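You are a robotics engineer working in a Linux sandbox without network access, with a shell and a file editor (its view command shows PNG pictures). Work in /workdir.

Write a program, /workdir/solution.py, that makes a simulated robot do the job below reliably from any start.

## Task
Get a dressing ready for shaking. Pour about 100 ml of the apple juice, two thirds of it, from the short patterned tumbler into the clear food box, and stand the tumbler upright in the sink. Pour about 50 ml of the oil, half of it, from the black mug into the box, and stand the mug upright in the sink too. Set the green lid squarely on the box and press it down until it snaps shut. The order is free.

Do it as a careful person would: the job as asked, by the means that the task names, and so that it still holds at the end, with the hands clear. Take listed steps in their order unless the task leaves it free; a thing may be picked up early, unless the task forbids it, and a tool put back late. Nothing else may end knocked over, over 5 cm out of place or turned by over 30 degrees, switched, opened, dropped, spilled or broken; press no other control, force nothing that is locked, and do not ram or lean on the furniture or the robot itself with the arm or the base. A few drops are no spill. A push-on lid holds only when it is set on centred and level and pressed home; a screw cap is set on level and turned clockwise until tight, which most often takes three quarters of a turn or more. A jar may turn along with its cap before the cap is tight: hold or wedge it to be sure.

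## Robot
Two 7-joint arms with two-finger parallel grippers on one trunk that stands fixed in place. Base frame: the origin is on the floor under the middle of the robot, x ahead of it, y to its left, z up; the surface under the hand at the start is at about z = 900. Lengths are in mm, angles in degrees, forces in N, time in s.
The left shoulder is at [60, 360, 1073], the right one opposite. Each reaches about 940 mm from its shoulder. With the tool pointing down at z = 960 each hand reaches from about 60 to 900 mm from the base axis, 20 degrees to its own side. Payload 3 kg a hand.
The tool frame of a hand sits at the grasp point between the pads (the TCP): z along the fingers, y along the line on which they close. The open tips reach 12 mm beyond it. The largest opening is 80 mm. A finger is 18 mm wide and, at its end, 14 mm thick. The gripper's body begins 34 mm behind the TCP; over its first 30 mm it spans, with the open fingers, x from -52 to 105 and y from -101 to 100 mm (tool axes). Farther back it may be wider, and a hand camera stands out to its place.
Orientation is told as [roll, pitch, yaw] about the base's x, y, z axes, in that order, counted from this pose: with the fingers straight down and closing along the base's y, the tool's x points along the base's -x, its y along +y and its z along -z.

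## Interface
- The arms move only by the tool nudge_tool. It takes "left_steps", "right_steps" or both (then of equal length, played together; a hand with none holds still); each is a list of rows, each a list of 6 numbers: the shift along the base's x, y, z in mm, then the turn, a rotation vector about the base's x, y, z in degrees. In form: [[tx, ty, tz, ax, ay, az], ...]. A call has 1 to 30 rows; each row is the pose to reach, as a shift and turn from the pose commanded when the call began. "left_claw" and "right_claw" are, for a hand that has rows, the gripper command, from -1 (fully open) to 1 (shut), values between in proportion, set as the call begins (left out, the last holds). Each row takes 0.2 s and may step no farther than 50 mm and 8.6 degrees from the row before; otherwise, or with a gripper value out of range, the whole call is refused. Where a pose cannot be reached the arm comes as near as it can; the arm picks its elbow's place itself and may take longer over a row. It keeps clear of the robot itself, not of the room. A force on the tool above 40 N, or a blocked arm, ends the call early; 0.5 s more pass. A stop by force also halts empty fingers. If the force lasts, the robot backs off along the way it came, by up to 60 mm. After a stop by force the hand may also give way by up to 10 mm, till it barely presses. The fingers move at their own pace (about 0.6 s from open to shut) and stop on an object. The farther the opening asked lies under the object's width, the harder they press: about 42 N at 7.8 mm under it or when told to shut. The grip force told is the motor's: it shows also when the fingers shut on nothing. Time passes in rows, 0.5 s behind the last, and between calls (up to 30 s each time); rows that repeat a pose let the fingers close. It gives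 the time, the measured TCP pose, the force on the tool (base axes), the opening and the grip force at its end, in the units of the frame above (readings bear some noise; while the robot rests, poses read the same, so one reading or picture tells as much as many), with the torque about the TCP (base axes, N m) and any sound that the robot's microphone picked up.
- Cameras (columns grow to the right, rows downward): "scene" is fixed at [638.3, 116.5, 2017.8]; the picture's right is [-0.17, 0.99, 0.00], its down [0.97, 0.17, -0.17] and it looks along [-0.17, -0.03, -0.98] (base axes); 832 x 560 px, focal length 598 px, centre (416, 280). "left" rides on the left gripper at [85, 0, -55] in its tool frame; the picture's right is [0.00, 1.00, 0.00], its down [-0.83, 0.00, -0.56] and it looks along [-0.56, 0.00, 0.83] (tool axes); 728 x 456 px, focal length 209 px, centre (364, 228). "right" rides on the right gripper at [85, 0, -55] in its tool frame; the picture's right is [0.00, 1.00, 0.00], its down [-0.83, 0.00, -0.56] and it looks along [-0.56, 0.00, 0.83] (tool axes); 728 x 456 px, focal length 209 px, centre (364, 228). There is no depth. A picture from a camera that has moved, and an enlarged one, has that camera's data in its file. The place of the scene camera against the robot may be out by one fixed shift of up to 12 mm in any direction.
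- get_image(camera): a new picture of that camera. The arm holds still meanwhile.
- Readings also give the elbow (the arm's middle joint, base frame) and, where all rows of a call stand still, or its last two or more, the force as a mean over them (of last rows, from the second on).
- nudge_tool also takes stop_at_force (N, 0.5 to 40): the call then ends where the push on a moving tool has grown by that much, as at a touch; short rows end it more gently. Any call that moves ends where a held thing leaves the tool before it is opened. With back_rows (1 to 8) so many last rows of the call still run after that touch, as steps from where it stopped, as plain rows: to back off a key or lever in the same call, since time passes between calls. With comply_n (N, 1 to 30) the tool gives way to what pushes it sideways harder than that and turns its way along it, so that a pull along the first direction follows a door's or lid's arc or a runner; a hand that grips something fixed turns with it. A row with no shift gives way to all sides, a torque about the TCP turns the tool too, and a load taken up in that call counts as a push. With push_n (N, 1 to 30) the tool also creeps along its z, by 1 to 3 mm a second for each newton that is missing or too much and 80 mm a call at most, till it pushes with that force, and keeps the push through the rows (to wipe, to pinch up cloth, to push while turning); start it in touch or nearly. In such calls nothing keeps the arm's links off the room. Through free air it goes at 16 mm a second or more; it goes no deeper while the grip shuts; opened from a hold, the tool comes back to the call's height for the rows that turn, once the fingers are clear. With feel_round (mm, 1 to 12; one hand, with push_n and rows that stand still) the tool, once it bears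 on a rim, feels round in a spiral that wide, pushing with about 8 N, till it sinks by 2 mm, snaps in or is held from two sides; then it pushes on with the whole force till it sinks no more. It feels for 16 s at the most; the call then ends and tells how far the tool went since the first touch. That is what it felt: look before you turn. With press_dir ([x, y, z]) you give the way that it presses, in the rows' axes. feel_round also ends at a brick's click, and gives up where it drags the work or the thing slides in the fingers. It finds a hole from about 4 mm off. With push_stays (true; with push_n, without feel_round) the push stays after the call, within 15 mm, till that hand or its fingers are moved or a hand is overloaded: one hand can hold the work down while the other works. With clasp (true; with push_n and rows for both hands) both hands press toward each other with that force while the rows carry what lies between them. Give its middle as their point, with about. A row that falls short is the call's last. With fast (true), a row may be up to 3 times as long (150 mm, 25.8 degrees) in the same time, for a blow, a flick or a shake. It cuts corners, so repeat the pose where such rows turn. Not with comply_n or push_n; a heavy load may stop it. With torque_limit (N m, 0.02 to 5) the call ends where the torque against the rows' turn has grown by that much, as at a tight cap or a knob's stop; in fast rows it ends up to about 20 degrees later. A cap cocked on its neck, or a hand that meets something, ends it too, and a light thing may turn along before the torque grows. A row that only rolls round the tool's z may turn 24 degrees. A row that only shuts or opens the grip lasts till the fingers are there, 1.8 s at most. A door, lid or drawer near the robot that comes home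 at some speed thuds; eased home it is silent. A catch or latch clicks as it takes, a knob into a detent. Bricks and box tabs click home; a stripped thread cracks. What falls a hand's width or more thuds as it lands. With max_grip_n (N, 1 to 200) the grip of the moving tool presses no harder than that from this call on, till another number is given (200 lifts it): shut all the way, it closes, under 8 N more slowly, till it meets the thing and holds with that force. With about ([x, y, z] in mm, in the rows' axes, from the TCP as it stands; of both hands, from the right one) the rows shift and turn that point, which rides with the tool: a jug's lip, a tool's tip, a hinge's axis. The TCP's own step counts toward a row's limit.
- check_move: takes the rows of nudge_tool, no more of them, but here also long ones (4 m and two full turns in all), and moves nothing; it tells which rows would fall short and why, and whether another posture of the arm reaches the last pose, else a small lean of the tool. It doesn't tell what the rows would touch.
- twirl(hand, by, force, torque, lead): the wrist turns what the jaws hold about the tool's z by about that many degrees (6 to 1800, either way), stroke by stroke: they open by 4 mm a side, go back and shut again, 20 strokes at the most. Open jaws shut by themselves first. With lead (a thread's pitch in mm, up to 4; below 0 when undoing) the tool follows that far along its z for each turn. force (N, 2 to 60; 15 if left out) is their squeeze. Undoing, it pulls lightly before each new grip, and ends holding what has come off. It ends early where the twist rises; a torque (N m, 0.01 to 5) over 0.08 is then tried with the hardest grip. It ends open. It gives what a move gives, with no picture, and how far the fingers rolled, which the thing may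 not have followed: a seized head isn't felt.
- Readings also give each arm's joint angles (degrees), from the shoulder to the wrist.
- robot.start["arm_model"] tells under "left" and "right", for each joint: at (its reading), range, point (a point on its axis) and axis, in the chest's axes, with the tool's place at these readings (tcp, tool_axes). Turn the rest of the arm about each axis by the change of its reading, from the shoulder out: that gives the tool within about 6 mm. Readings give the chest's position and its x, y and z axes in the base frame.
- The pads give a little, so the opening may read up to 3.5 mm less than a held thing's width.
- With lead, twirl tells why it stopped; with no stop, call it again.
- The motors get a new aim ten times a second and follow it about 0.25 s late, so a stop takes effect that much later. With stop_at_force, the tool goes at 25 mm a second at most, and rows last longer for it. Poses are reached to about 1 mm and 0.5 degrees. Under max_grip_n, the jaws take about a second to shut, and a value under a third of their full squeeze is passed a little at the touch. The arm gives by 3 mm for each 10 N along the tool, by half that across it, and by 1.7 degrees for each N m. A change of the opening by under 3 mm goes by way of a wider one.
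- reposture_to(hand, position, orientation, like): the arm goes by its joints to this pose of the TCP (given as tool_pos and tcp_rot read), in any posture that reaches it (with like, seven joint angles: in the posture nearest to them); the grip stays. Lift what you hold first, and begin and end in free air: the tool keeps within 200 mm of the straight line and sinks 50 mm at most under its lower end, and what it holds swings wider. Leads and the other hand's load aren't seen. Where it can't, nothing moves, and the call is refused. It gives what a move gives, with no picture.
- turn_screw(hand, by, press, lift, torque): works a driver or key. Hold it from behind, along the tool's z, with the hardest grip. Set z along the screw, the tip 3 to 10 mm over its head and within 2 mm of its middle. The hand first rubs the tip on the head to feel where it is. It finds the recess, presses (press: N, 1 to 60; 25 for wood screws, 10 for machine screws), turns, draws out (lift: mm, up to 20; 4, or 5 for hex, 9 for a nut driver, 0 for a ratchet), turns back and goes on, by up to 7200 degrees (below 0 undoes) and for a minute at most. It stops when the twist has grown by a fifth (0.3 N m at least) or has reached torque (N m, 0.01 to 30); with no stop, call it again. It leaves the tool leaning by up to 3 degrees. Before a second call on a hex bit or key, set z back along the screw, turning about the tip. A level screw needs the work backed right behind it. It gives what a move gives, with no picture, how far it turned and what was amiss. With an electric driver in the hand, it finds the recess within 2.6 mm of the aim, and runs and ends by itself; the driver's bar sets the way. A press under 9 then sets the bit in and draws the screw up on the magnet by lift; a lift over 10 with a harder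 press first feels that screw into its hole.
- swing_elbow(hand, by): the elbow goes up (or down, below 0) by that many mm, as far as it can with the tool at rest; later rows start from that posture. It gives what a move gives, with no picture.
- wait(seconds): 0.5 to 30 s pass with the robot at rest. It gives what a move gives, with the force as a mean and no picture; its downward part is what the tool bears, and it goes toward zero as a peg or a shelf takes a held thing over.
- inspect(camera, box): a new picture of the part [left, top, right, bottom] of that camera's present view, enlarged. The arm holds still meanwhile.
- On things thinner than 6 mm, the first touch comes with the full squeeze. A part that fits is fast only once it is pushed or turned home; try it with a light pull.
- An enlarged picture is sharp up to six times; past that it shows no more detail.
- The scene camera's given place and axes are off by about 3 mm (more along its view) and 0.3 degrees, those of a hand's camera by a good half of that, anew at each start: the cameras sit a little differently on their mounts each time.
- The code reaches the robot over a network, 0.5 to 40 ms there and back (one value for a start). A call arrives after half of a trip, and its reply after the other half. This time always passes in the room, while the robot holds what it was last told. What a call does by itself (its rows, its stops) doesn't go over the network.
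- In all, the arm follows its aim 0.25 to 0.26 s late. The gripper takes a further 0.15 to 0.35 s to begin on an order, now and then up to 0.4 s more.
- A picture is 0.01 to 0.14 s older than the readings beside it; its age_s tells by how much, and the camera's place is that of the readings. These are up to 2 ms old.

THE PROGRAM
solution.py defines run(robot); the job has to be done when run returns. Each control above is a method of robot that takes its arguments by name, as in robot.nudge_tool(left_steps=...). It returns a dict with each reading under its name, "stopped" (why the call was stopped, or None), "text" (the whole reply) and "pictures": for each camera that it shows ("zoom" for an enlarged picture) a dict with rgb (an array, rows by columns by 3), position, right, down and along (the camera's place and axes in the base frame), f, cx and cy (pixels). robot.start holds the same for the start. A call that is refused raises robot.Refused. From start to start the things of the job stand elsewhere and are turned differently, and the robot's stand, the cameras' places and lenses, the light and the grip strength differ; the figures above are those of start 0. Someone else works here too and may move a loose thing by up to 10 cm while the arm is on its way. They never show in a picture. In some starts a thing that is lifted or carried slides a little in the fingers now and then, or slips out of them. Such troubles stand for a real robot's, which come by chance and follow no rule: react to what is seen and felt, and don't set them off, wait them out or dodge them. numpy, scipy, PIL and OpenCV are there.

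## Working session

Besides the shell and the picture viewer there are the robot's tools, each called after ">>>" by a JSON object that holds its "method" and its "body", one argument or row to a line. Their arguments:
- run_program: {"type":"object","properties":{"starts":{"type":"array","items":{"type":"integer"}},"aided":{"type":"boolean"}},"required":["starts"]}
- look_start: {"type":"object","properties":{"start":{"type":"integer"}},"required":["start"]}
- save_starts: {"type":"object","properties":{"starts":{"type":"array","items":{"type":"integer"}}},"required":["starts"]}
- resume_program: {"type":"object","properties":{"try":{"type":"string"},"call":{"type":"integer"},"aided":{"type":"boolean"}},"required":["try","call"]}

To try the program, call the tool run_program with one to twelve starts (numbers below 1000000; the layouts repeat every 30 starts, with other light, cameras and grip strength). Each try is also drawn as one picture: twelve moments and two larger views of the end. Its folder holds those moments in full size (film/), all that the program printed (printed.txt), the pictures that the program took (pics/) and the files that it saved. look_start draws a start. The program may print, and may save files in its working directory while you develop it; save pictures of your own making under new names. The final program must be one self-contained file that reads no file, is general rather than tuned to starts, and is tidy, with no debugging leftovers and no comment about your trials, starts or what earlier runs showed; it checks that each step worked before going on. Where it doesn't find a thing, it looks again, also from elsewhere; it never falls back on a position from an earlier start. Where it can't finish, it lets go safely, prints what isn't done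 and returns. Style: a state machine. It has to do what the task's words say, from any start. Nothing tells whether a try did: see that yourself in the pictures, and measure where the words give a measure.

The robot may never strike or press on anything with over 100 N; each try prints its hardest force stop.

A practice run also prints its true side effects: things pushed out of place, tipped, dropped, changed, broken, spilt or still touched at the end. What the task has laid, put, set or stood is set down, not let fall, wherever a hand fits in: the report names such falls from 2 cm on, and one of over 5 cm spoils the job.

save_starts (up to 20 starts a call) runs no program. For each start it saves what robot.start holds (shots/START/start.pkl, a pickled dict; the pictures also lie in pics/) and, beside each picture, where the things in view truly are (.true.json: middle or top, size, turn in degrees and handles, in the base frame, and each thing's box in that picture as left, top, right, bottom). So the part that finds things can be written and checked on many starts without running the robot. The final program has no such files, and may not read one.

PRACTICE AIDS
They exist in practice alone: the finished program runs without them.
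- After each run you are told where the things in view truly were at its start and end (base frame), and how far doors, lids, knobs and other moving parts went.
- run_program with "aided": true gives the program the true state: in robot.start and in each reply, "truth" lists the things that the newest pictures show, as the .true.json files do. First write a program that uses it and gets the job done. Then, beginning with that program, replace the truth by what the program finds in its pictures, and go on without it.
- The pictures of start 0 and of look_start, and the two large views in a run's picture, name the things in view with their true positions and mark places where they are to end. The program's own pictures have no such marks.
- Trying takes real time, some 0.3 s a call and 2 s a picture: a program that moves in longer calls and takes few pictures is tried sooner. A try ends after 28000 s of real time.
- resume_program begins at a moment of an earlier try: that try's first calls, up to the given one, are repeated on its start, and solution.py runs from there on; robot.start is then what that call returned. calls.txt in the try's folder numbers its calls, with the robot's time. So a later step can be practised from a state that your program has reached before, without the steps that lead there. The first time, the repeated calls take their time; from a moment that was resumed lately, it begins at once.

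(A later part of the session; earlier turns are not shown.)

>>> {"method": "run_program", "body": {
  "starts": [124,128,129,112,102,103,104,105,106,107,108,109],
  "aided": false
}}

```text
start 124: the program ran to its end; ended at 411 s after 91 calls; force stops 0; side effects: none; picture: runs/062_start124/film.png
truly, at the start (base frame, mm): patterned tumbler middle [652.0, 109.0, 946.0], turned -78.0 degrees; food box middle [287.0, -76.0, 930.0], turned 80.0 degrees; sink bowl top [621.0, 458.0, 750.0], turned -90.0 degrees; mug middle [371.0, 403.0, 941.0], turned -7.0 degrees; dish drainer middle [698.0, -127.0, 950.0], turned -90.0 degrees; dish brush middle [489.0, 125.0, 922.0], turned -24.0 degrees; beer bottle middle [576.0, 174.0, 1004.0], turned -90.0 degrees; mixer tap spout middle [829.0, 578.0, 1170.0], turned to 24.0 degrees (shut 0.0, open 60.0); tall glass middle [710.0, 175.0, 964.0], turned -82.0 degrees; lid middle [390.0, -271.0, 913.0], turned -90.0 degrees; pressure sprayer bottle middle [891.0, 89.0, 993.0], turned -90.0 degrees; tall glass middle [810.0, 178.0, 964.0], turned -65.0 degrees; chequered chopping board middle [927.0, 391.0, 1072.0], turned -90.0 degrees; soap pump middle [868.0, 227.0, 1056.0], slid to -0.0 (shut 0.0, open 11.0); table fork middle [449.0, 212.0, 907.0], turned -17.0 degrees
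truly, at the end (base frame, mm): patterned tumbler middle [570.0, 351.0, 796.0], turned 101.0 degrees; food box middle [291.0, -83.0, 930.0], turned 79.0 degrees; sink bowl top [621.0, 458.0, 750.0], turned -90.0 degrees; mug middle [557.0, 549.0, 791.0], turned -131.0 degrees; beer bottle middle [576.0, 174.0, 1004.0], turned -90.0 degrees; table fork middle [449.0, 212.0, 907.0], turned -17.0 degrees; sink plug middle [365.0, 680.0, 913.0], turned -90.0 degrees; funnel middle [605.0, -665.0, 962.0], turned -90.0 degrees
truly, parts that move: mixer tap spout turns from 0 (shut) to 60 (open) degrees: 24 at the start, 24 to 24 on the way, 24 at the end; soap pump slides from 0 (shut) to 11 (open) mm: -0 at the start, -0 to -0 on the way, -0 at the end; relief valve slides from 0 (shut) to 8 (open) mm: -0 at the start, -0 to -0 on the way, -0 at the end; sprayer plunger slides from 0 (shut) to 85 (open) mm: 0 at the start, 0 to 0 on the way, 0 at the end; tap lever turns from 0 (shut) to 40 (open) degrees: 0 at the start, 0 to 0 on the way, 0 at the end; thumb lever turns from 0 (shut) to 14 (open) degrees: -0 at the start, -0 to -0 on the way, -0 at the end
Poured 94 ml of juice.
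Poured 54 ml of oil.
All done.

start 128: the program ran to its end; ended at 438 s after 96 calls; force stops 0; side effects: none; picture: runs/062_start128/film.png
truly, at the start (base frame, mm): patterned tumbler middle [652.0, 59.0, 946.0], turned -78.0 degrees; food box middle [386.0, -146.0, 930.0], turned -26.0 degrees; sink bowl top [621.0, 408.0, 750.0], turned -90.0 degrees; mug middle [327.0, 433.0, 941.0], turned -129.0 degrees; dish drainer middle [698.0, -177.0, 950.0], turned -90.0 degrees; beer bottle middle [576.0, 124.0, 1004.0], turned -90.0 degrees; tall glass middle [710.0, 125.0, 964.0], turned -82.0 degrees; mixer tap spout middle [829.0, 528.0, 1170.0], turned to 24.0 degrees (shut 0.0, open 60.0); soap pump middle [868.0, 177.0, 1056.0], slid to -0.0 (shut 0.0, open 11.0); table fork middle [449.0, 162.0, 907.0], turned -17.0 degrees; lid middle [390.0, -321.0, 913.0], turned -90.0 degrees; dish brush middle [489.0, 75.0, 922.0], turned -24.0 degrees; pump collar middle [872.0, 181.0, 973.0], turned -86.0 degrees; pot of basil middle [825.0, -485.0, 1025.0], turned -60.0 degrees; sprayer pump head middle [639.0, -472.0, 945.0], turned -5.0 degrees; chequered chopping board middle [927.0, 341.0, 1072.0], turned -90.0 degrees
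truly, at the end (base frame, mm): patterned tumbler middle [567.0, 303.0, 796.0], turned 82.0 degrees; food box middle [385.0, -143.0, 930.0], turned -26.0 degrees; sink bowl top [621.0, 408.0, 750.0], turned -90.0 degrees; mug middle [549.0, 510.0, 791.0], turned -166.0 degrees; sink plug middle [365.0, 630.0, 913.0], turned -90.0 degrees; mixer tap spout middle [829.0, 528.0, 1170.0], turned to 24.0 degrees (shut 0.0, open 60.0); beer bottle middle [576.0, 124.0, 1004.0], turned -90.0 degrees; table fork middle [449.0, 162.0, 907.0], turned -17.0 degrees; funnel middle [605.0, -715.0, 962.0], turned -90.0 degrees
truly, parts that move: mixer tap spout turns from 0 (shut) to 60 (open) degrees: 24 at the start, 24 to 24 on the way, 24 at the end; soap pump slides from 0 (shut) to 11 (open) mm: -0 at the start, -0 to -0 on the way, -0 at the end; relief valve slides from 0 (shut) to 8 (open) mm: -0 at the start, -0 to -0 on the way, -0 at the end; tap lever turns from 0 (shut) to 40 (open) degrees: 0 at the start, 0 to 0 on the way, 0 at the end; sprayer plunger slides from 0 (shut) to 85 (open) mm: 0 at the start, 0 to 0 on the way, 0 at the end
Poured 111 ml of juice.
Poured 50 ml of oil.
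All done.

start 129: the program ran to its end; ended at 445 s after 107 calls; force stops 0; side effects: none; picture: runs/062_start129/film.png
truly, at the start (base frame, mm): patterned tumbler middle [652.0, 9.0, 946.0], turned -78.0 degrees; food box middle [380.0, -150.0, 930.0], turned -90.0 degrees; sink bowl top [621.0, 358.0, 750.0], turned -90.0 degrees; mug middle [336.0, 368.0, 941.0], turned -131.0 degrees; dish drainer middle [698.0, -227.0, 950.0], turned -90.0 degrees; mixer tap spout middle [829.0, 478.0, 1170.0], turned to 24.0 degrees (shut 0.0, open 60.0); beer bottle middle [576.0, 74.0, 1004.0], turned -90.0 degrees; dish brush middle [489.0, 25.0, 922.0], turned -24.0 degrees; tall glass middle [710.0, 75.0, 964.0], turned -82.0 degrees; soap pump middle [868.0, 127.0, 1056.0], slid to -0.0 (shut 0.0, open 11.0); chequered chopping board middle [927.0, 291.0, 1072.0], turned -90.0 degrees; pressure sprayer bottle middle [891.0, -11.0, 993.0], turned -90.0 degrees; table fork middle [449.0, 112.0, 907.0], turned -17.0 degrees; pump collar middle [872.0, 131.0, 973.0], turned -86.0 degrees; tall glass middle [810.0, 78.0, 964.0], turned -65.0 degrees; lid middle [390.0, -371.0, 913.0], turned -90.0 degrees
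truly, at the end (base frame, mm): patterned tumbler middle [546.0, 297.0, 796.0], turned -62.0 degrees; food box middle [383.0, -153.0, 930.0], turned -91.0 degrees; sink bowl top [621.0, 358.0, 750.0], turned -90.0 degrees; mug middle [556.0, 458.0, 791.0], turned -165.0 degrees; sink plug middle [365.0, 580.0, 913.0], turned -90.0 degrees; mixer tap spout middle [829.0, 478.0, 1170.0], turned to 24.0 degrees (shut 0.0, open 60.0); beer bottle middle [576.0, 74.0, 1004.0], turned -90.0 degrees; table fork middle [449.0, 112.0, 907.0], turned -17.0 degrees
truly, parts that move: mixer tap spout turns from 0 (shut) to 60 (open) degrees: 24 at the start, 24 to 24 on the way, 24 at the end; soap pump slides from 0 (shut) to 11 (open) mm: -0 at the start, -0 to -0 on the way, -0 at the end; relief valve slides from 0 (shut) to 8 (open) mm: -0 at the start, -0 to -0 on the way, -0 at the end; tap lever turns from 0 (shut) to 40 (open) degrees: 0 at the start, 0 to 0 on the way, 0 at the end; sprayer plunger slides from 0 (shut) to 85 (open) mm: 0 at the start, 0 to 0 on the way, 0 at the end
Poured 97 ml of juice.
Poured 47 ml of oil.
take_lid: the right hand stopped on its way: stopped in row 5 (right hand): the held thing left the tool; the commanded pose is now the measured one
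All done.

start 112: the program ran to its end; ended at 418 s after 109 calls; force stops 0; side effects: none; picture: runs/062_start112/film.png
truly, at the start (base frame, mm): patterned tumbler middle [702.0, 109.0, 946.0], turned -78.0 degrees; food box middle [452.0, -86.0, 930.0], turned 155.0 degrees; sink bowl top [671.0, 458.0, 750.0], turned -90.0 degrees; mug middle [405.0, 454.0, 941.0], turned -162.0 degrees; beer bottle middle [626.0, 174.0, 1004.0], turned -90.0 degrees; table fork middle [499.0, 212.0, 907.0], turned -17.0 degrees; lid middle [440.0, -271.0, 913.0], turned -90.0 degrees; dish brush middle [539.0, 125.0, 922.0], turned -24.0 degrees; dish drainer middle [748.0, -127.0, 950.0], turned -90.0 degrees; tall glass middle [760.0, 175.0, 964.0], turned -82.0 degrees
truly, at the end (base frame, mm): patterned tumbler middle [599.0, 395.0, 796.0], turned -58.0 degrees; food box middle [450.0, -84.0, 930.0], turned 156.0 degrees; sink bowl top [671.0, 458.0, 750.0], turned -90.0 degrees; mug middle [613.0, 558.0, 791.0], turned 78.0 degrees; table fork middle [499.0, 212.0, 907.0], turned -17.0 degrees; beer bottle middle [626.0, 174.0, 1004.0], turned -90.0 degrees; sink plug middle [415.0, 680.0, 913.0], turned -90.0 degrees
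truly, parts that move: relief valve slides from 0 (shut) to 8 (open) mm: -0 at the start, -0 to -0 on the way, -0 at the end; soap pump slides from 0 (shut) to 11 (open) mm: -0 at the start, -0 to -0 on the way, -0 at the end; tap lever turns from 0 (shut) to 40 (open) degrees: 0 at the start, 0 to 0 on the way, 0 at the end; mixer tap spout turns from 0 (shut) to 60 (open) degrees: 24 at the start, 24 to 24 on the way, 24 at the end; sprayer plunger slides from 0 (shut) to 85 (open) mm: 0 at the start, 0 to 0 on the way, 0 at the end; thumb lever turns from 0 (shut) to 14 (open) degrees: -0 at the start, -0 to -0 on the way, -0 at the end
Poured 96 ml of juice.
Poured 47 ml of oil.
lay_lid: the right hand stopped on its way: stopped in row 1 (right hand): the held thing left the tool; the commanded pose is now the measured one
All done.

start 102: the program ran to its end; ended at 413 s after 100 calls; force stops 0; side effects: none; picture: runs/062_start102/film.png
truly, at the start (base frame, mm): patterned tumbler middle [702.0, 109.0, 946.0], turned -78.0 degrees; food box middle [441.0, -91.0, 930.0], turned -148.0 degrees; sink bowl top [671.0, 458.0, 750.0], turned -90.0 degrees; mug middle [411.0, 399.0, 941.0], turned -14.0 degrees; beer bottle middle [626.0, 174.0, 1004.0], turned -90.0 degrees; table fork middle [499.0, 212.0, 907.0], turned -17.0 degrees; lid middle [440.0, -271.0, 913.0], turned -90.0 degrees; dish brush middle [539.0, 125.0, 922.0], turned -24.0 degrees; dish drainer middle [748.0, -127.0, 950.0], turned -90.0 degrees
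truly, at the end (base frame, mm): patterned tumbler middle [594.0, 397.0, 796.0], turned -68.0 degrees; food box middle [444.0, -89.0, 930.0], turned -144.0 degrees; sink bowl top [671.0, 458.0, 750.0], turned -90.0 degrees; mug middle [608.0, 530.0, 791.0], turned -83.0 degrees; table fork middle [499.0, 212.0, 907.0], turned -17.0 degrees; beer bottle middle [626.0, 174.0, 1004.0], turned -90.0 degrees; sink plug middle [415.0, 680.0, 913.0], turned -90.0 degrees
truly, parts that move: relief valve slides from 0 (shut) to 8 (open) mm: -0 at the start, -0 to -0 on the way, -0 at the end; soap pump slides from 0 (shut) to 11 (open) mm: -0 at the start, -0 to -0 on the way, -0 at the end; tap lever turns from 0 (shut) to 40 (open) degrees: 0 at the start, 0 to 0 on the way, 0 at the end; sprayer plunger slides from 0 (shut) to 85 (open) mm: 0 at the start, 0 to 0 on the way, 0 at the end; mixer tap spout turns from 0 (shut) to 60 (open) degrees: 24 at the start, 24 to 24 on the way, 24 at the end; thumb lever turns from 0 (shut) to 14 (open) degrees: -0 at the start, -0 to -0 on the way, -0 at the end
Poured 101 ml of juice.
Poured 49 ml of oil.
press_lid: the lid does not snap
All done.

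start 103: the program ran to its end; ended at 407 s after 93 calls; force stops 0; side effects: none; picture: runs/062_start103/film.png
truly, at the start (base frame, mm): patterned tumbler middle [752.0, 9.0, 946.0], turned -78.0 degrees; food box middle [459.0, -195.0, 930.0], turned -174.0 degrees; sink bowl top [721.0, 358.0, 750.0], turned -90.0 degrees; mug middle [411.0, 416.0, 941.0], turned -64.0 degrees; beer bottle middle [676.0, 74.0, 1004.0], turned -90.0 degrees; table fork middle [549.0, 112.0, 907.0], turned -17.0 degrees; lid middle [490.0, -371.0, 913.0], turned -90.0 degrees; dish brush middle [589.0, 25.0, 922.0], turned -24.0 degrees; tall glass middle [810.0, 75.0, 964.0], turned -82.0 degrees; dish drainer middle [798.0, -227.0, 950.0], turned -90.0 degrees; soap pump middle [968.0, 127.0, 1056.0], slid to -0.0 (shut 0.0, open 11.0); tall glass middle [910.0, 78.0, 964.0], turned -65.0 degrees; mixer tap spout middle [929.0, 478.0, 1170.0], turned to 24.0 degrees (shut 0.0, open 60.0)
truly, at the end (base frame, mm): patterned tumbler middle [668.0, 252.0, 796.0], turned -160.0 degrees; food box middle [457.0, -197.0, 930.0], turned -175.0 degrees; sink bowl top [721.0, 358.0, 750.0], turned -90.0 degrees; mug middle [646.0, 428.0, 791.0], turned -124.0 degrees; sink plug middle [465.0, 580.0, 913.0], turned -90.0 degrees; spoon middle [475.0, 750.0, 909.0], turned -78.0 degrees
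truly, parts that move: soap pump slides from 0 (shut) to 11 (open) mm: -0 at the start, -0 to -0 on the way, -0 at the end; mixer tap spout turns from 0 (shut) to 60 (open) degrees: 24 at the start, 24 to 24 on the way, 24 at the end; tap lever turns from 0 (shut) to 40 (open) degrees: 0 at the start, 0 to 0 on the way, 0 at the end; relief valve slides from 0 (shut) to 8 (open) mm: -0 at the start, -0 to -0 on the way, -0 at the end; sprayer plunger slides from 0 (shut) to 85 (open) mm: 0 at the start, 0 to 0 on the way, 0 at the end; thumb lever turns from 0 (shut) to 14 (open) degrees: -0 at the start, -0 to -0 on the way, -0 at the end
Poured 98 ml of juice.
Poured 53 ml of oil.
All done.

start 104: the program ran to its end; ended at 436 s after 93 calls; force stops 0; side effects: none; picture: runs/062_start104/film.png
truly, at the start (base frame, mm): patterned tumbler middle [652.0, 59.0, 946.0], turned -78.0 degrees; food box middle [329.0, -173.0, 930.0], turned 0.0 degrees; sink bowl top [621.0, 408.0, 750.0], turned -90.0 degrees; mug middle [325.0, 323.0, 941.0], turned -3.0 degrees; beer bottle middle [576.0, 124.0, 1004.0], turned -90.0 degrees; table fork middle [449.0, 162.0, 907.0], turned -17.0 degrees; tall glass middle [710.0, 125.0, 964.0], turned -82.0 degrees; dish brush middle [489.0, 75.0, 922.0], turned -24.0 degrees; dish drainer middle [698.0, -177.0, 950.0], turned -90.0 degrees; soap pump middle [868.0, 177.0, 1056.0], slid to -0.0 (shut 0.0, open 11.0); lid middle [390.0, -321.0, 913.0], turned -90.0 degrees; tall glass middle [810.0, 128.0, 964.0], turned -65.0 degrees; pump collar middle [872.0, 180.0, 973.0], turned -86.0 degrees; mixer tap spout middle [829.0, 528.0, 1170.0], turned to 24.0 degrees (shut 0.0, open 60.0); chequered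 chopping board middle [927.0, 341.0, 1072.0], turned -90.0 degrees; soap dispenser middle [872.0, 180.0, 965.0], turned -86.0 degrees
truly, at the end (base frame, mm): patterned tumbler middle [571.0, 302.0, 796.0], turned 86.0 degrees; food box middle [328.0, -171.0, 930.0], turned 1.0 degrees; sink bowl top [621.0, 408.0, 750.0], turned -90.0 degrees; mug middle [559.0, 478.0, 791.0], turned 21.0 degrees; sink plug middle [365.0, 630.0, 913.0], turned -90.0 degrees; mixer tap spout middle [829.0, 528.0, 1170.0], turned to 24.0 degrees (shut 0.0, open 60.0); beer bottle middle [576.0, 124.0, 1004.0], turned -90.0 degrees; table fork middle [449.0, 162.0, 907.0], turned -17.0 degrees; funnel middle [605.0, -715.0, 962.0], turned -90.0 degrees
truly, parts that move: soap pump slides from 0 (shut) to 11 (open) mm: -0 at the start, -0 to -0 on the way, -0 at the end; mixer tap spout turns from 0 (shut) to 60 (open) degrees: 24 at the start, 24 to 24 on the way, 24 at the end; relief valve slides from 0 (shut) to 8 (open) mm: -0 at the start, -0 to -0 on the way, -0 at the end; tap lever turns from 0 (shut) to 40 (open) degrees: 0 at the start, 0 to 0 on the way, 0 at the end; sprayer plunger slides from 0 (shut) to 85 (open) mm: 0 at the start, 0 to 0 on the way, 0 at the end
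Poured 100 ml of juice.
Poured 47 ml of oil.
All done.

start 105: the program ran to its end; ended at 454 s after 96 calls; force stops 0; side effects: none; picture: runs/062_start105/film.png
truly, at the start (base frame, mm): patterned tumbler middle [702.0, 59.0, 946.0], turned -78.0 degrees; food box middle [483.0, -134.0, 930.0], turned 96.0 degrees; sink bowl top [671.0, 408.0, 750.0], turned -90.0 degrees; mug middle [334.0, 407.0, 941.0], turned 76.0 degrees; lid middle [440.0, -321.0, 913.0], turned -90.0 degrees; beer bottle middle [626.0, 124.0, 1004.0], turned -90.0 degrees; mixer tap spout middle [879.0, 528.0, 1170.0], turned to 24.0 degrees (shut 0.0, open 60.0); dish drainer middle [748.0, -177.0, 950.0], turned -90.0 degrees; dish brush middle [539.0, 75.0, 922.0], turned -24.0 degrees; soap pump middle [918.0, 177.0, 1056.0], slid to -0.0 (shut 0.0, open 11.0); tall glass middle [760.0, 125.0, 964.0], turned -82.0 degrees; chequered chopping board middle [977.0, 341.0, 1072.0], turned -90.0 degrees; pump collar middle [922.0, 180.0, 973.0], turned -86.0 degrees; table fork middle [499.0, 162.0, 907.0], turned -17.0 degrees; tall glass middle [860.0, 128.0, 964.0], turned -65.0 degrees
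truly, at the end (base frame, mm): patterned tumbler middle [596.0, 347.0, 796.0], turned -55.0 degrees; food box middle [481.0, -138.0, 930.0], turned 97.0 degrees; sink bowl top [671.0, 408.0, 750.0], turned -90.0 degrees; mug middle [597.0, 472.0, 791.0], turned 51.0 degrees; sink plug middle [415.0, 630.0, 913.0], turned -90.0 degrees; table fork middle [499.0, 162.0, 907.0], turned -17.0 degrees; beer bottle middle [626.0, 124.0, 1004.0], turned -90.0 degrees; mixer tap spout middle [879.0, 528.0, 1170.0], turned to 24.0 degrees (shut 0.0, open 60.0)
truly, parts that move: mixer tap spout turns from 0 (shut) to 60 (open) degrees: 24 at the start, 24 to 24 on the way, 24 at the end; soap pump slides from 0 (shut) to 11 (open) mm: -0 at the start, -0 to -0 on the way, -0 at the end; relief valve slides from 0 (shut) to 8 (open) mm: -0 at the start, -0 to -0 on the way, -0 at the end; tap lever turns from 0 (shut) to 40 (open) degrees: 0 at the start, 0 to 0 on the way, 0 at the end; sprayer plunger slides from 0 (shut) to 85 (open) mm: 0 at the start, 0 to 0 on the way, 0 at the end; thumb lever turns from 0 (shut) to 14 (open) degrees: -0 at the start, -0 to -0 on the way, -0 at the end
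Poured 102 ml of juice.
Poured 54 ml of oil.
All done.

start 106: the program ran to its end; ended at 687 s after 202 calls; force stops 0; side effects: none; picture: runs/062_start106/film.png
truly, at the start (base frame, mm): patterned tumbler middle [702.0, 109.0, 946.0], turned -78.0 degrees; food box middle [466.0, -68.0, 930.0], turned 18.0 degrees; sink bowl top [671.0, 458.0, 750.0], turned -90.0 degrees; mug middle [378.0, 322.0, 941.0], turned 171.0 degrees; beer bottle middle [626.0, 174.0, 1004.0], turned -90.0 degrees; lid middle [440.0, -271.0, 913.0], turned -90.0 degrees; table fork middle [499.0, 212.0, 907.0], turned -17.0 degrees; dish brush middle [539.0, 125.0, 922.0], turned -24.0 degrees; dish drainer middle [748.0, -127.0, 950.0], turned -90.0 degrees
truly, at the end (base frame, mm): patterned tumbler middle [619.0, 351.0, 796.0], turned 52.0 degrees; food box middle [466.0, -63.0, 930.0], turned 15.0 degrees; sink bowl top [671.0, 458.0, 750.0], turned -90.0 degrees; mug middle [612.0, 556.0, 791.0], turned 65.0 degrees; table fork middle [499.0, 212.0, 907.0], turned -17.0 degrees; beer bottle middle [626.0, 174.0, 1004.0], turned -90.0 degrees; sink plug middle [415.0, 680.0, 913.0], turned -90.0 degrees
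truly, parts that move: relief valve slides from 0 (shut) to 8 (open) mm: -0 at the start, -0 to -0 on the way, -0 at the end; soap pump slides from 0 (shut) to 11 (open) mm: -0 at the start, -0 to -0 on the way, -0 at the end; tap lever turns from 0 (shut) to 40 (open) degrees: 0 at the start, 0 to 0 on the way, 0 at the end; mixer tap spout turns from 0 (shut) to 60 (open) degrees: 24 at the start, 24 to 24 on the way, 24 at the end; sprayer plunger slides from 0 (shut) to 85 (open) mm: 0 at the start, 0 to 0 on the way, 0 at the end
Poured 100 ml of juice.
Poured 48 ml of oil.
take_lid: the right hand stopped on its way: stopped in row 5 (right hand): the held thing left the tool; the commanded pose is now the measured one
lay_lid: the right hand stopped on its way: stopped in row 10 (right hand): the held thing left the tool; the commanded pose is now the measured one
right_lid: the left hand stopped on its way: stopped in row 12 (left hand): the held thing left the tool; the commanded pose is now the measured one
right_lid: the left hand stopped on its way: stopped in row 19 (left hand): the held thing left the tool; the commanded pose is now the measured one
All done.

start 107: the program ran to its end; ended at 405 s after 92 calls; force stops 0; side effects: none; picture: runs/062_start107/film.png
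truly, at the start (base frame, mm): patterned tumbler middle [702.0, 109.0, 946.0], turned -78.0 degrees; food box middle [498.0, -58.0, 930.0], turned 8.0 degrees; sink bowl top [671.0, 458.0, 750.0], turned -90.0 degrees; mug middle [340.0, 409.0, 941.0], turned 74.0 degrees; beer bottle middle [626.0, 174.0, 1004.0], turned -90.0 degrees; table fork middle [499.0, 212.0, 907.0], turned -17.0 degrees; dish brush middle [539.0, 125.0, 922.0], turned -24.0 degrees; lid middle [440.0, -271.0, 913.0], turned -90.0 degrees; tall glass middle [760.0, 175.0, 964.0], turned -82.0 degrees; dish drainer middle [748.0, -127.0, 950.0], turned -90.0 degrees; mixer tap spout middle [879.0, 578.0, 1170.0], turned to 24.0 degrees (shut 0.0, open 60.0)
truly, at the end (base frame, mm): patterned tumbler middle [591.0, 392.0, 796.0], turned -61.0 degrees; food box middle [500.0, -59.0, 930.0], turned 9.0 degrees; sink bowl top [671.0, 458.0, 750.0], turned -90.0 degrees; mug middle [633.0, 556.0, 791.0], turned -13.0 degrees; table fork middle [499.0, 212.0, 907.0], turned -17.0 degrees; beer bottle middle [626.0, 174.0, 1004.0], turned -90.0 degrees; sink plug middle [415.0, 680.0, 913.0], turned -90.0 degrees
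truly, parts that move: mixer tap spout turns from 0 (shut) to 60 (open) degrees: 24 at the start, 24 to 24 on the way, 24 at the end; relief valve slides from 0 (shut) to 8 (open) mm: -0 at the start, -0 to -0 on the way, -0 at the end; soap pump slides from 0 (shut) to 11 (open) mm: -0 at the start, -0 to -0 on the way, -0 at the end; tap lever turns from 0 (shut) to 40 (open) degrees: 0 at the start, 0 to 0 on the way, 0 at the end; sprayer plunger slides from 0 (shut) to 85 (open) mm: 0 at the start, 0 to 0 on the way, 0 at the end
Poured 99 ml of juice.
Poured 50 ml of oil.
All done.

start 108: the program ran to its end; ended at 428 s after 93 calls; force stops 0; side effects: none; picture: runs/062_start108/film.png
truly, at the start (base frame, mm): patterned tumbler middle [702.0, 59.0, 946.0], turned -78.0 degrees; food box middle [390.0, -96.0, 930.0], turned -2.0 degrees; sink bowl top [671.0, 408.0, 750.0], turned -90.0 degrees; mug middle [384.0, 486.0, 941.0], turned 144.0 degrees; dish brush middle [539.0, 75.0, 922.0], turned -24.0 degrees; beer bottle middle [626.0, 124.0, 1004.0], turned -90.0 degrees; lid middle [440.0, -321.0, 913.0], turned -90.0 degrees; dish drainer middle [748.0, -177.0, 950.0], turned -90.0 degrees; table fork middle [499.0, 162.0, 907.0], turned -17.0 degrees; tall glass middle [760.0, 125.0, 964.0], turned -82.0 degrees
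truly, at the end (base frame, mm): patterned tumbler middle [593.0, 346.0, 796.0], turned -60.0 degrees; food box middle [391.0, -98.0, 930.0], turned 0.0 degrees; sink bowl top [671.0, 408.0, 750.0], turned -90.0 degrees; mug middle [613.0, 506.0, 791.0], turned 57.0 degrees; sink plug middle [415.0, 630.0, 913.0], turned -90.0 degrees; table fork middle [499.0, 162.0, 907.0], turned -17.0 degrees; beer bottle middle [626.0, 124.0, 1004.0], turned -90.0 degrees; mixer tap spout middle [879.0, 528.0, 1170.0], turned to 24.0 degrees (shut 0.0, open 60.0)
truly, parts that move: soap pump slides from 0 (shut) to 11 (open) mm: -0 at the start, -0 to -0 on the way, -0 at the end; tap lever turns from 0 (shut) to 40 (open) degrees: 0 at the start, 0 to 0 on the way, 0 at the end; mixer tap spout turns from 0 (shut) to 60 (open) degrees: 24 at the start, 24 to 24 on the way, 24 at the end; sprayer plunger slides from 0 (shut) to 85 (open) mm: 0 at the start, 0 to 0 on the way, 0 at the end
Poured 98 ml of juice.
Poured 52 ml of oil.
All done.

start 109: the program ran to its end; ended at 434 s after 94 calls; force stops 0; side effects: none; picture: runs/062_start109/film.png
truly, at the start (base frame, mm): patterned tumbler middle [652.0, 59.0, 946.0], turned -78.0 degrees; food box middle [432.0, -124.0, 930.0], turned 160.0 degrees; sink bowl top [621.0, 408.0, 750.0], turned -90.0 degrees; mug middle [359.0, 513.0, 941.0], turned -28.0 degrees; beer bottle middle [576.0, 124.0, 1004.0], turned -90.0 degrees; mixer tap spout middle [829.0, 528.0, 1170.0], turned to 24.0 degrees (shut 0.0, open 60.0); table fork middle [449.0, 162.0, 907.0], turned -17.0 degrees; dish brush middle [489.0, 75.0, 922.0], turned -24.0 degrees; lid middle [390.0, -321.0, 913.0], turned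 -90.0 degrees; tall glass middle [710.0, 125.0, 964.0], turned -82.0 degrees; soap pump middle [868.0, 177.0, 1056.0], slid to -0.0 (shut 0.0, open 11.0); dish drainer middle [698.0, -177.0, 950.0], turned -90.0 degrees
truly, at the end (base frame, mm): patterned tumbler middle [542.0, 343.0, 796.0], turned -60.0 degrees; food box middle [435.0, -129.0, 930.0], turned 160.0 degrees; sink bowl top [621.0, 408.0, 750.0], turned -90.0 degrees; mug middle [553.0, 508.0, 791.0], turned -169.0 degrees; sink plug middle [365.0, 630.0, 913.0], turned -90.0 degrees; mixer tap spout middle [829.0, 528.0, 1170.0], turned to 24.0 degrees (shut 0.0, open 60.0); beer bottle middle [576.0, 124.0, 1004.0], turned -90.0 degrees; table fork middle [449.0, 162.0, 907.0], turned -17.0 degrees; relief valve middle [628.0, -563.0, 960.0], slid to -0.0 (shut 0.0, open 8.0); funnel middle [605.0, -715.0, 962.0], turned -90.0 degrees
truly, parts that move: mixer tap spout turns from 0 (shut) to 60 (open) degrees: 24 at the start, 24 to 24 on the way, 24 at the end; soap pump slides from 0 (shut) to 11 (open) mm: -0 at the start, -0 to -0 on the way, -0 at the end; relief valve slides from 0 (shut) to 8 (open) mm: -0 at the start, -0 to -0 on the way, -0 at the end; tap lever turns from 0 (shut) to 40 (open) degrees: 0 at the start, 0 to 0 on the way, 0 at the end; sprayer plunger slides from 0 (shut) to 85 (open) mm: 0 at the start, 0 to 0 on the way, 0 at the end; thumb lever turns from 0 (shut) to 14 (open) degrees: -0 at the start, -0 to -0 on the way, -0 at the end
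Poured 94 ml of juice.
Poured 58 ml of oil.
All done.
```

```bash
cd /workdir; cp -r src /tmp/src_062; cp solution.py /tmp/solution_062.py; cat dev/ends.py; python dev/ends.py /tmp/e1.png runs/062_start{124,128,129,112,102,103}; python dev/ends.py /tmp/e2.png runs/062_start{104,105,106,107,108,109}; tail -42 runs/062_start102/calls.txt | cut -c1-220
```

```text
import sys,glob,cv2,numpy as np
out=sys.argv[1]; ims=[]
for d in sys.argv[2:]:
    a=cv2.imread(d+'/film.png')[600:,:]
    l=a[60:400,120:480]; r=a[40:380,920:1280]
    t=np.hstack([l,r]); t=(255*(t/255.)**0.75).astype(np.uint8)
    cv2.putText(t,d.split('/')[-1],(3,16),0,.6,(0,255,255),2); ims.append(t)
while len(ims)%2: ims.append(ims[0]*0)
cv2.imwrite(out,np.vstack([np.hstack(ims[i:i+2]) for i in range(0,len(ims),2)]))
59 312.8 s nudge_tool
60 316.7 s nudge_tool
61 319.6 s nudge_tool
62 321.5 s nudge_tool
63 323.1 s nudge_tool
64 325.6 s nudge_tool
65 325.6 s get_image
66 330.0 s nudge_tool
67 333.3 s nudge_tool
68 333.3 s inspect
69 337.9 s nudge_tool
70 338.0 s get_image
71 341.1 s nudge_tool
72 343.9 s nudge_tool
73 345.0 s nudge_tool
74 347.5 s nudge_tool
75 349.0 s nudge_tool
76 350.5 s nudge_tool
77 354.2 s nudge_tool
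78 354.2 s get_image
79 357.4 s nudge_tool
80 360.9 s nudge_tool
81 362.8 s nudge_tool
82 364.3 s nudge_tool
83 366.6 s nudge_tool
84 369.5 s nudge_tool
85 373.2 s nudge_tool
86 375.1 s nudge_tool
87 377.5 s nudge_tool
88 381.8 s nudge_tool
89 384.2 s nudge_tool
90 387.1 s nudge_tool
91 388.5 s nudge_tool
92 390.0 s nudge_tool
93 392.9 s nudge_tool
94 396.6 s nudge_tool
95 398.5 s nudge_tool
96 400.8 s nudge_tool
97 405.1 s nudge_tool
98 408.1 s nudge_tool
99 409.6 s nudge_tool
100 413.4 s nudge_tool
```

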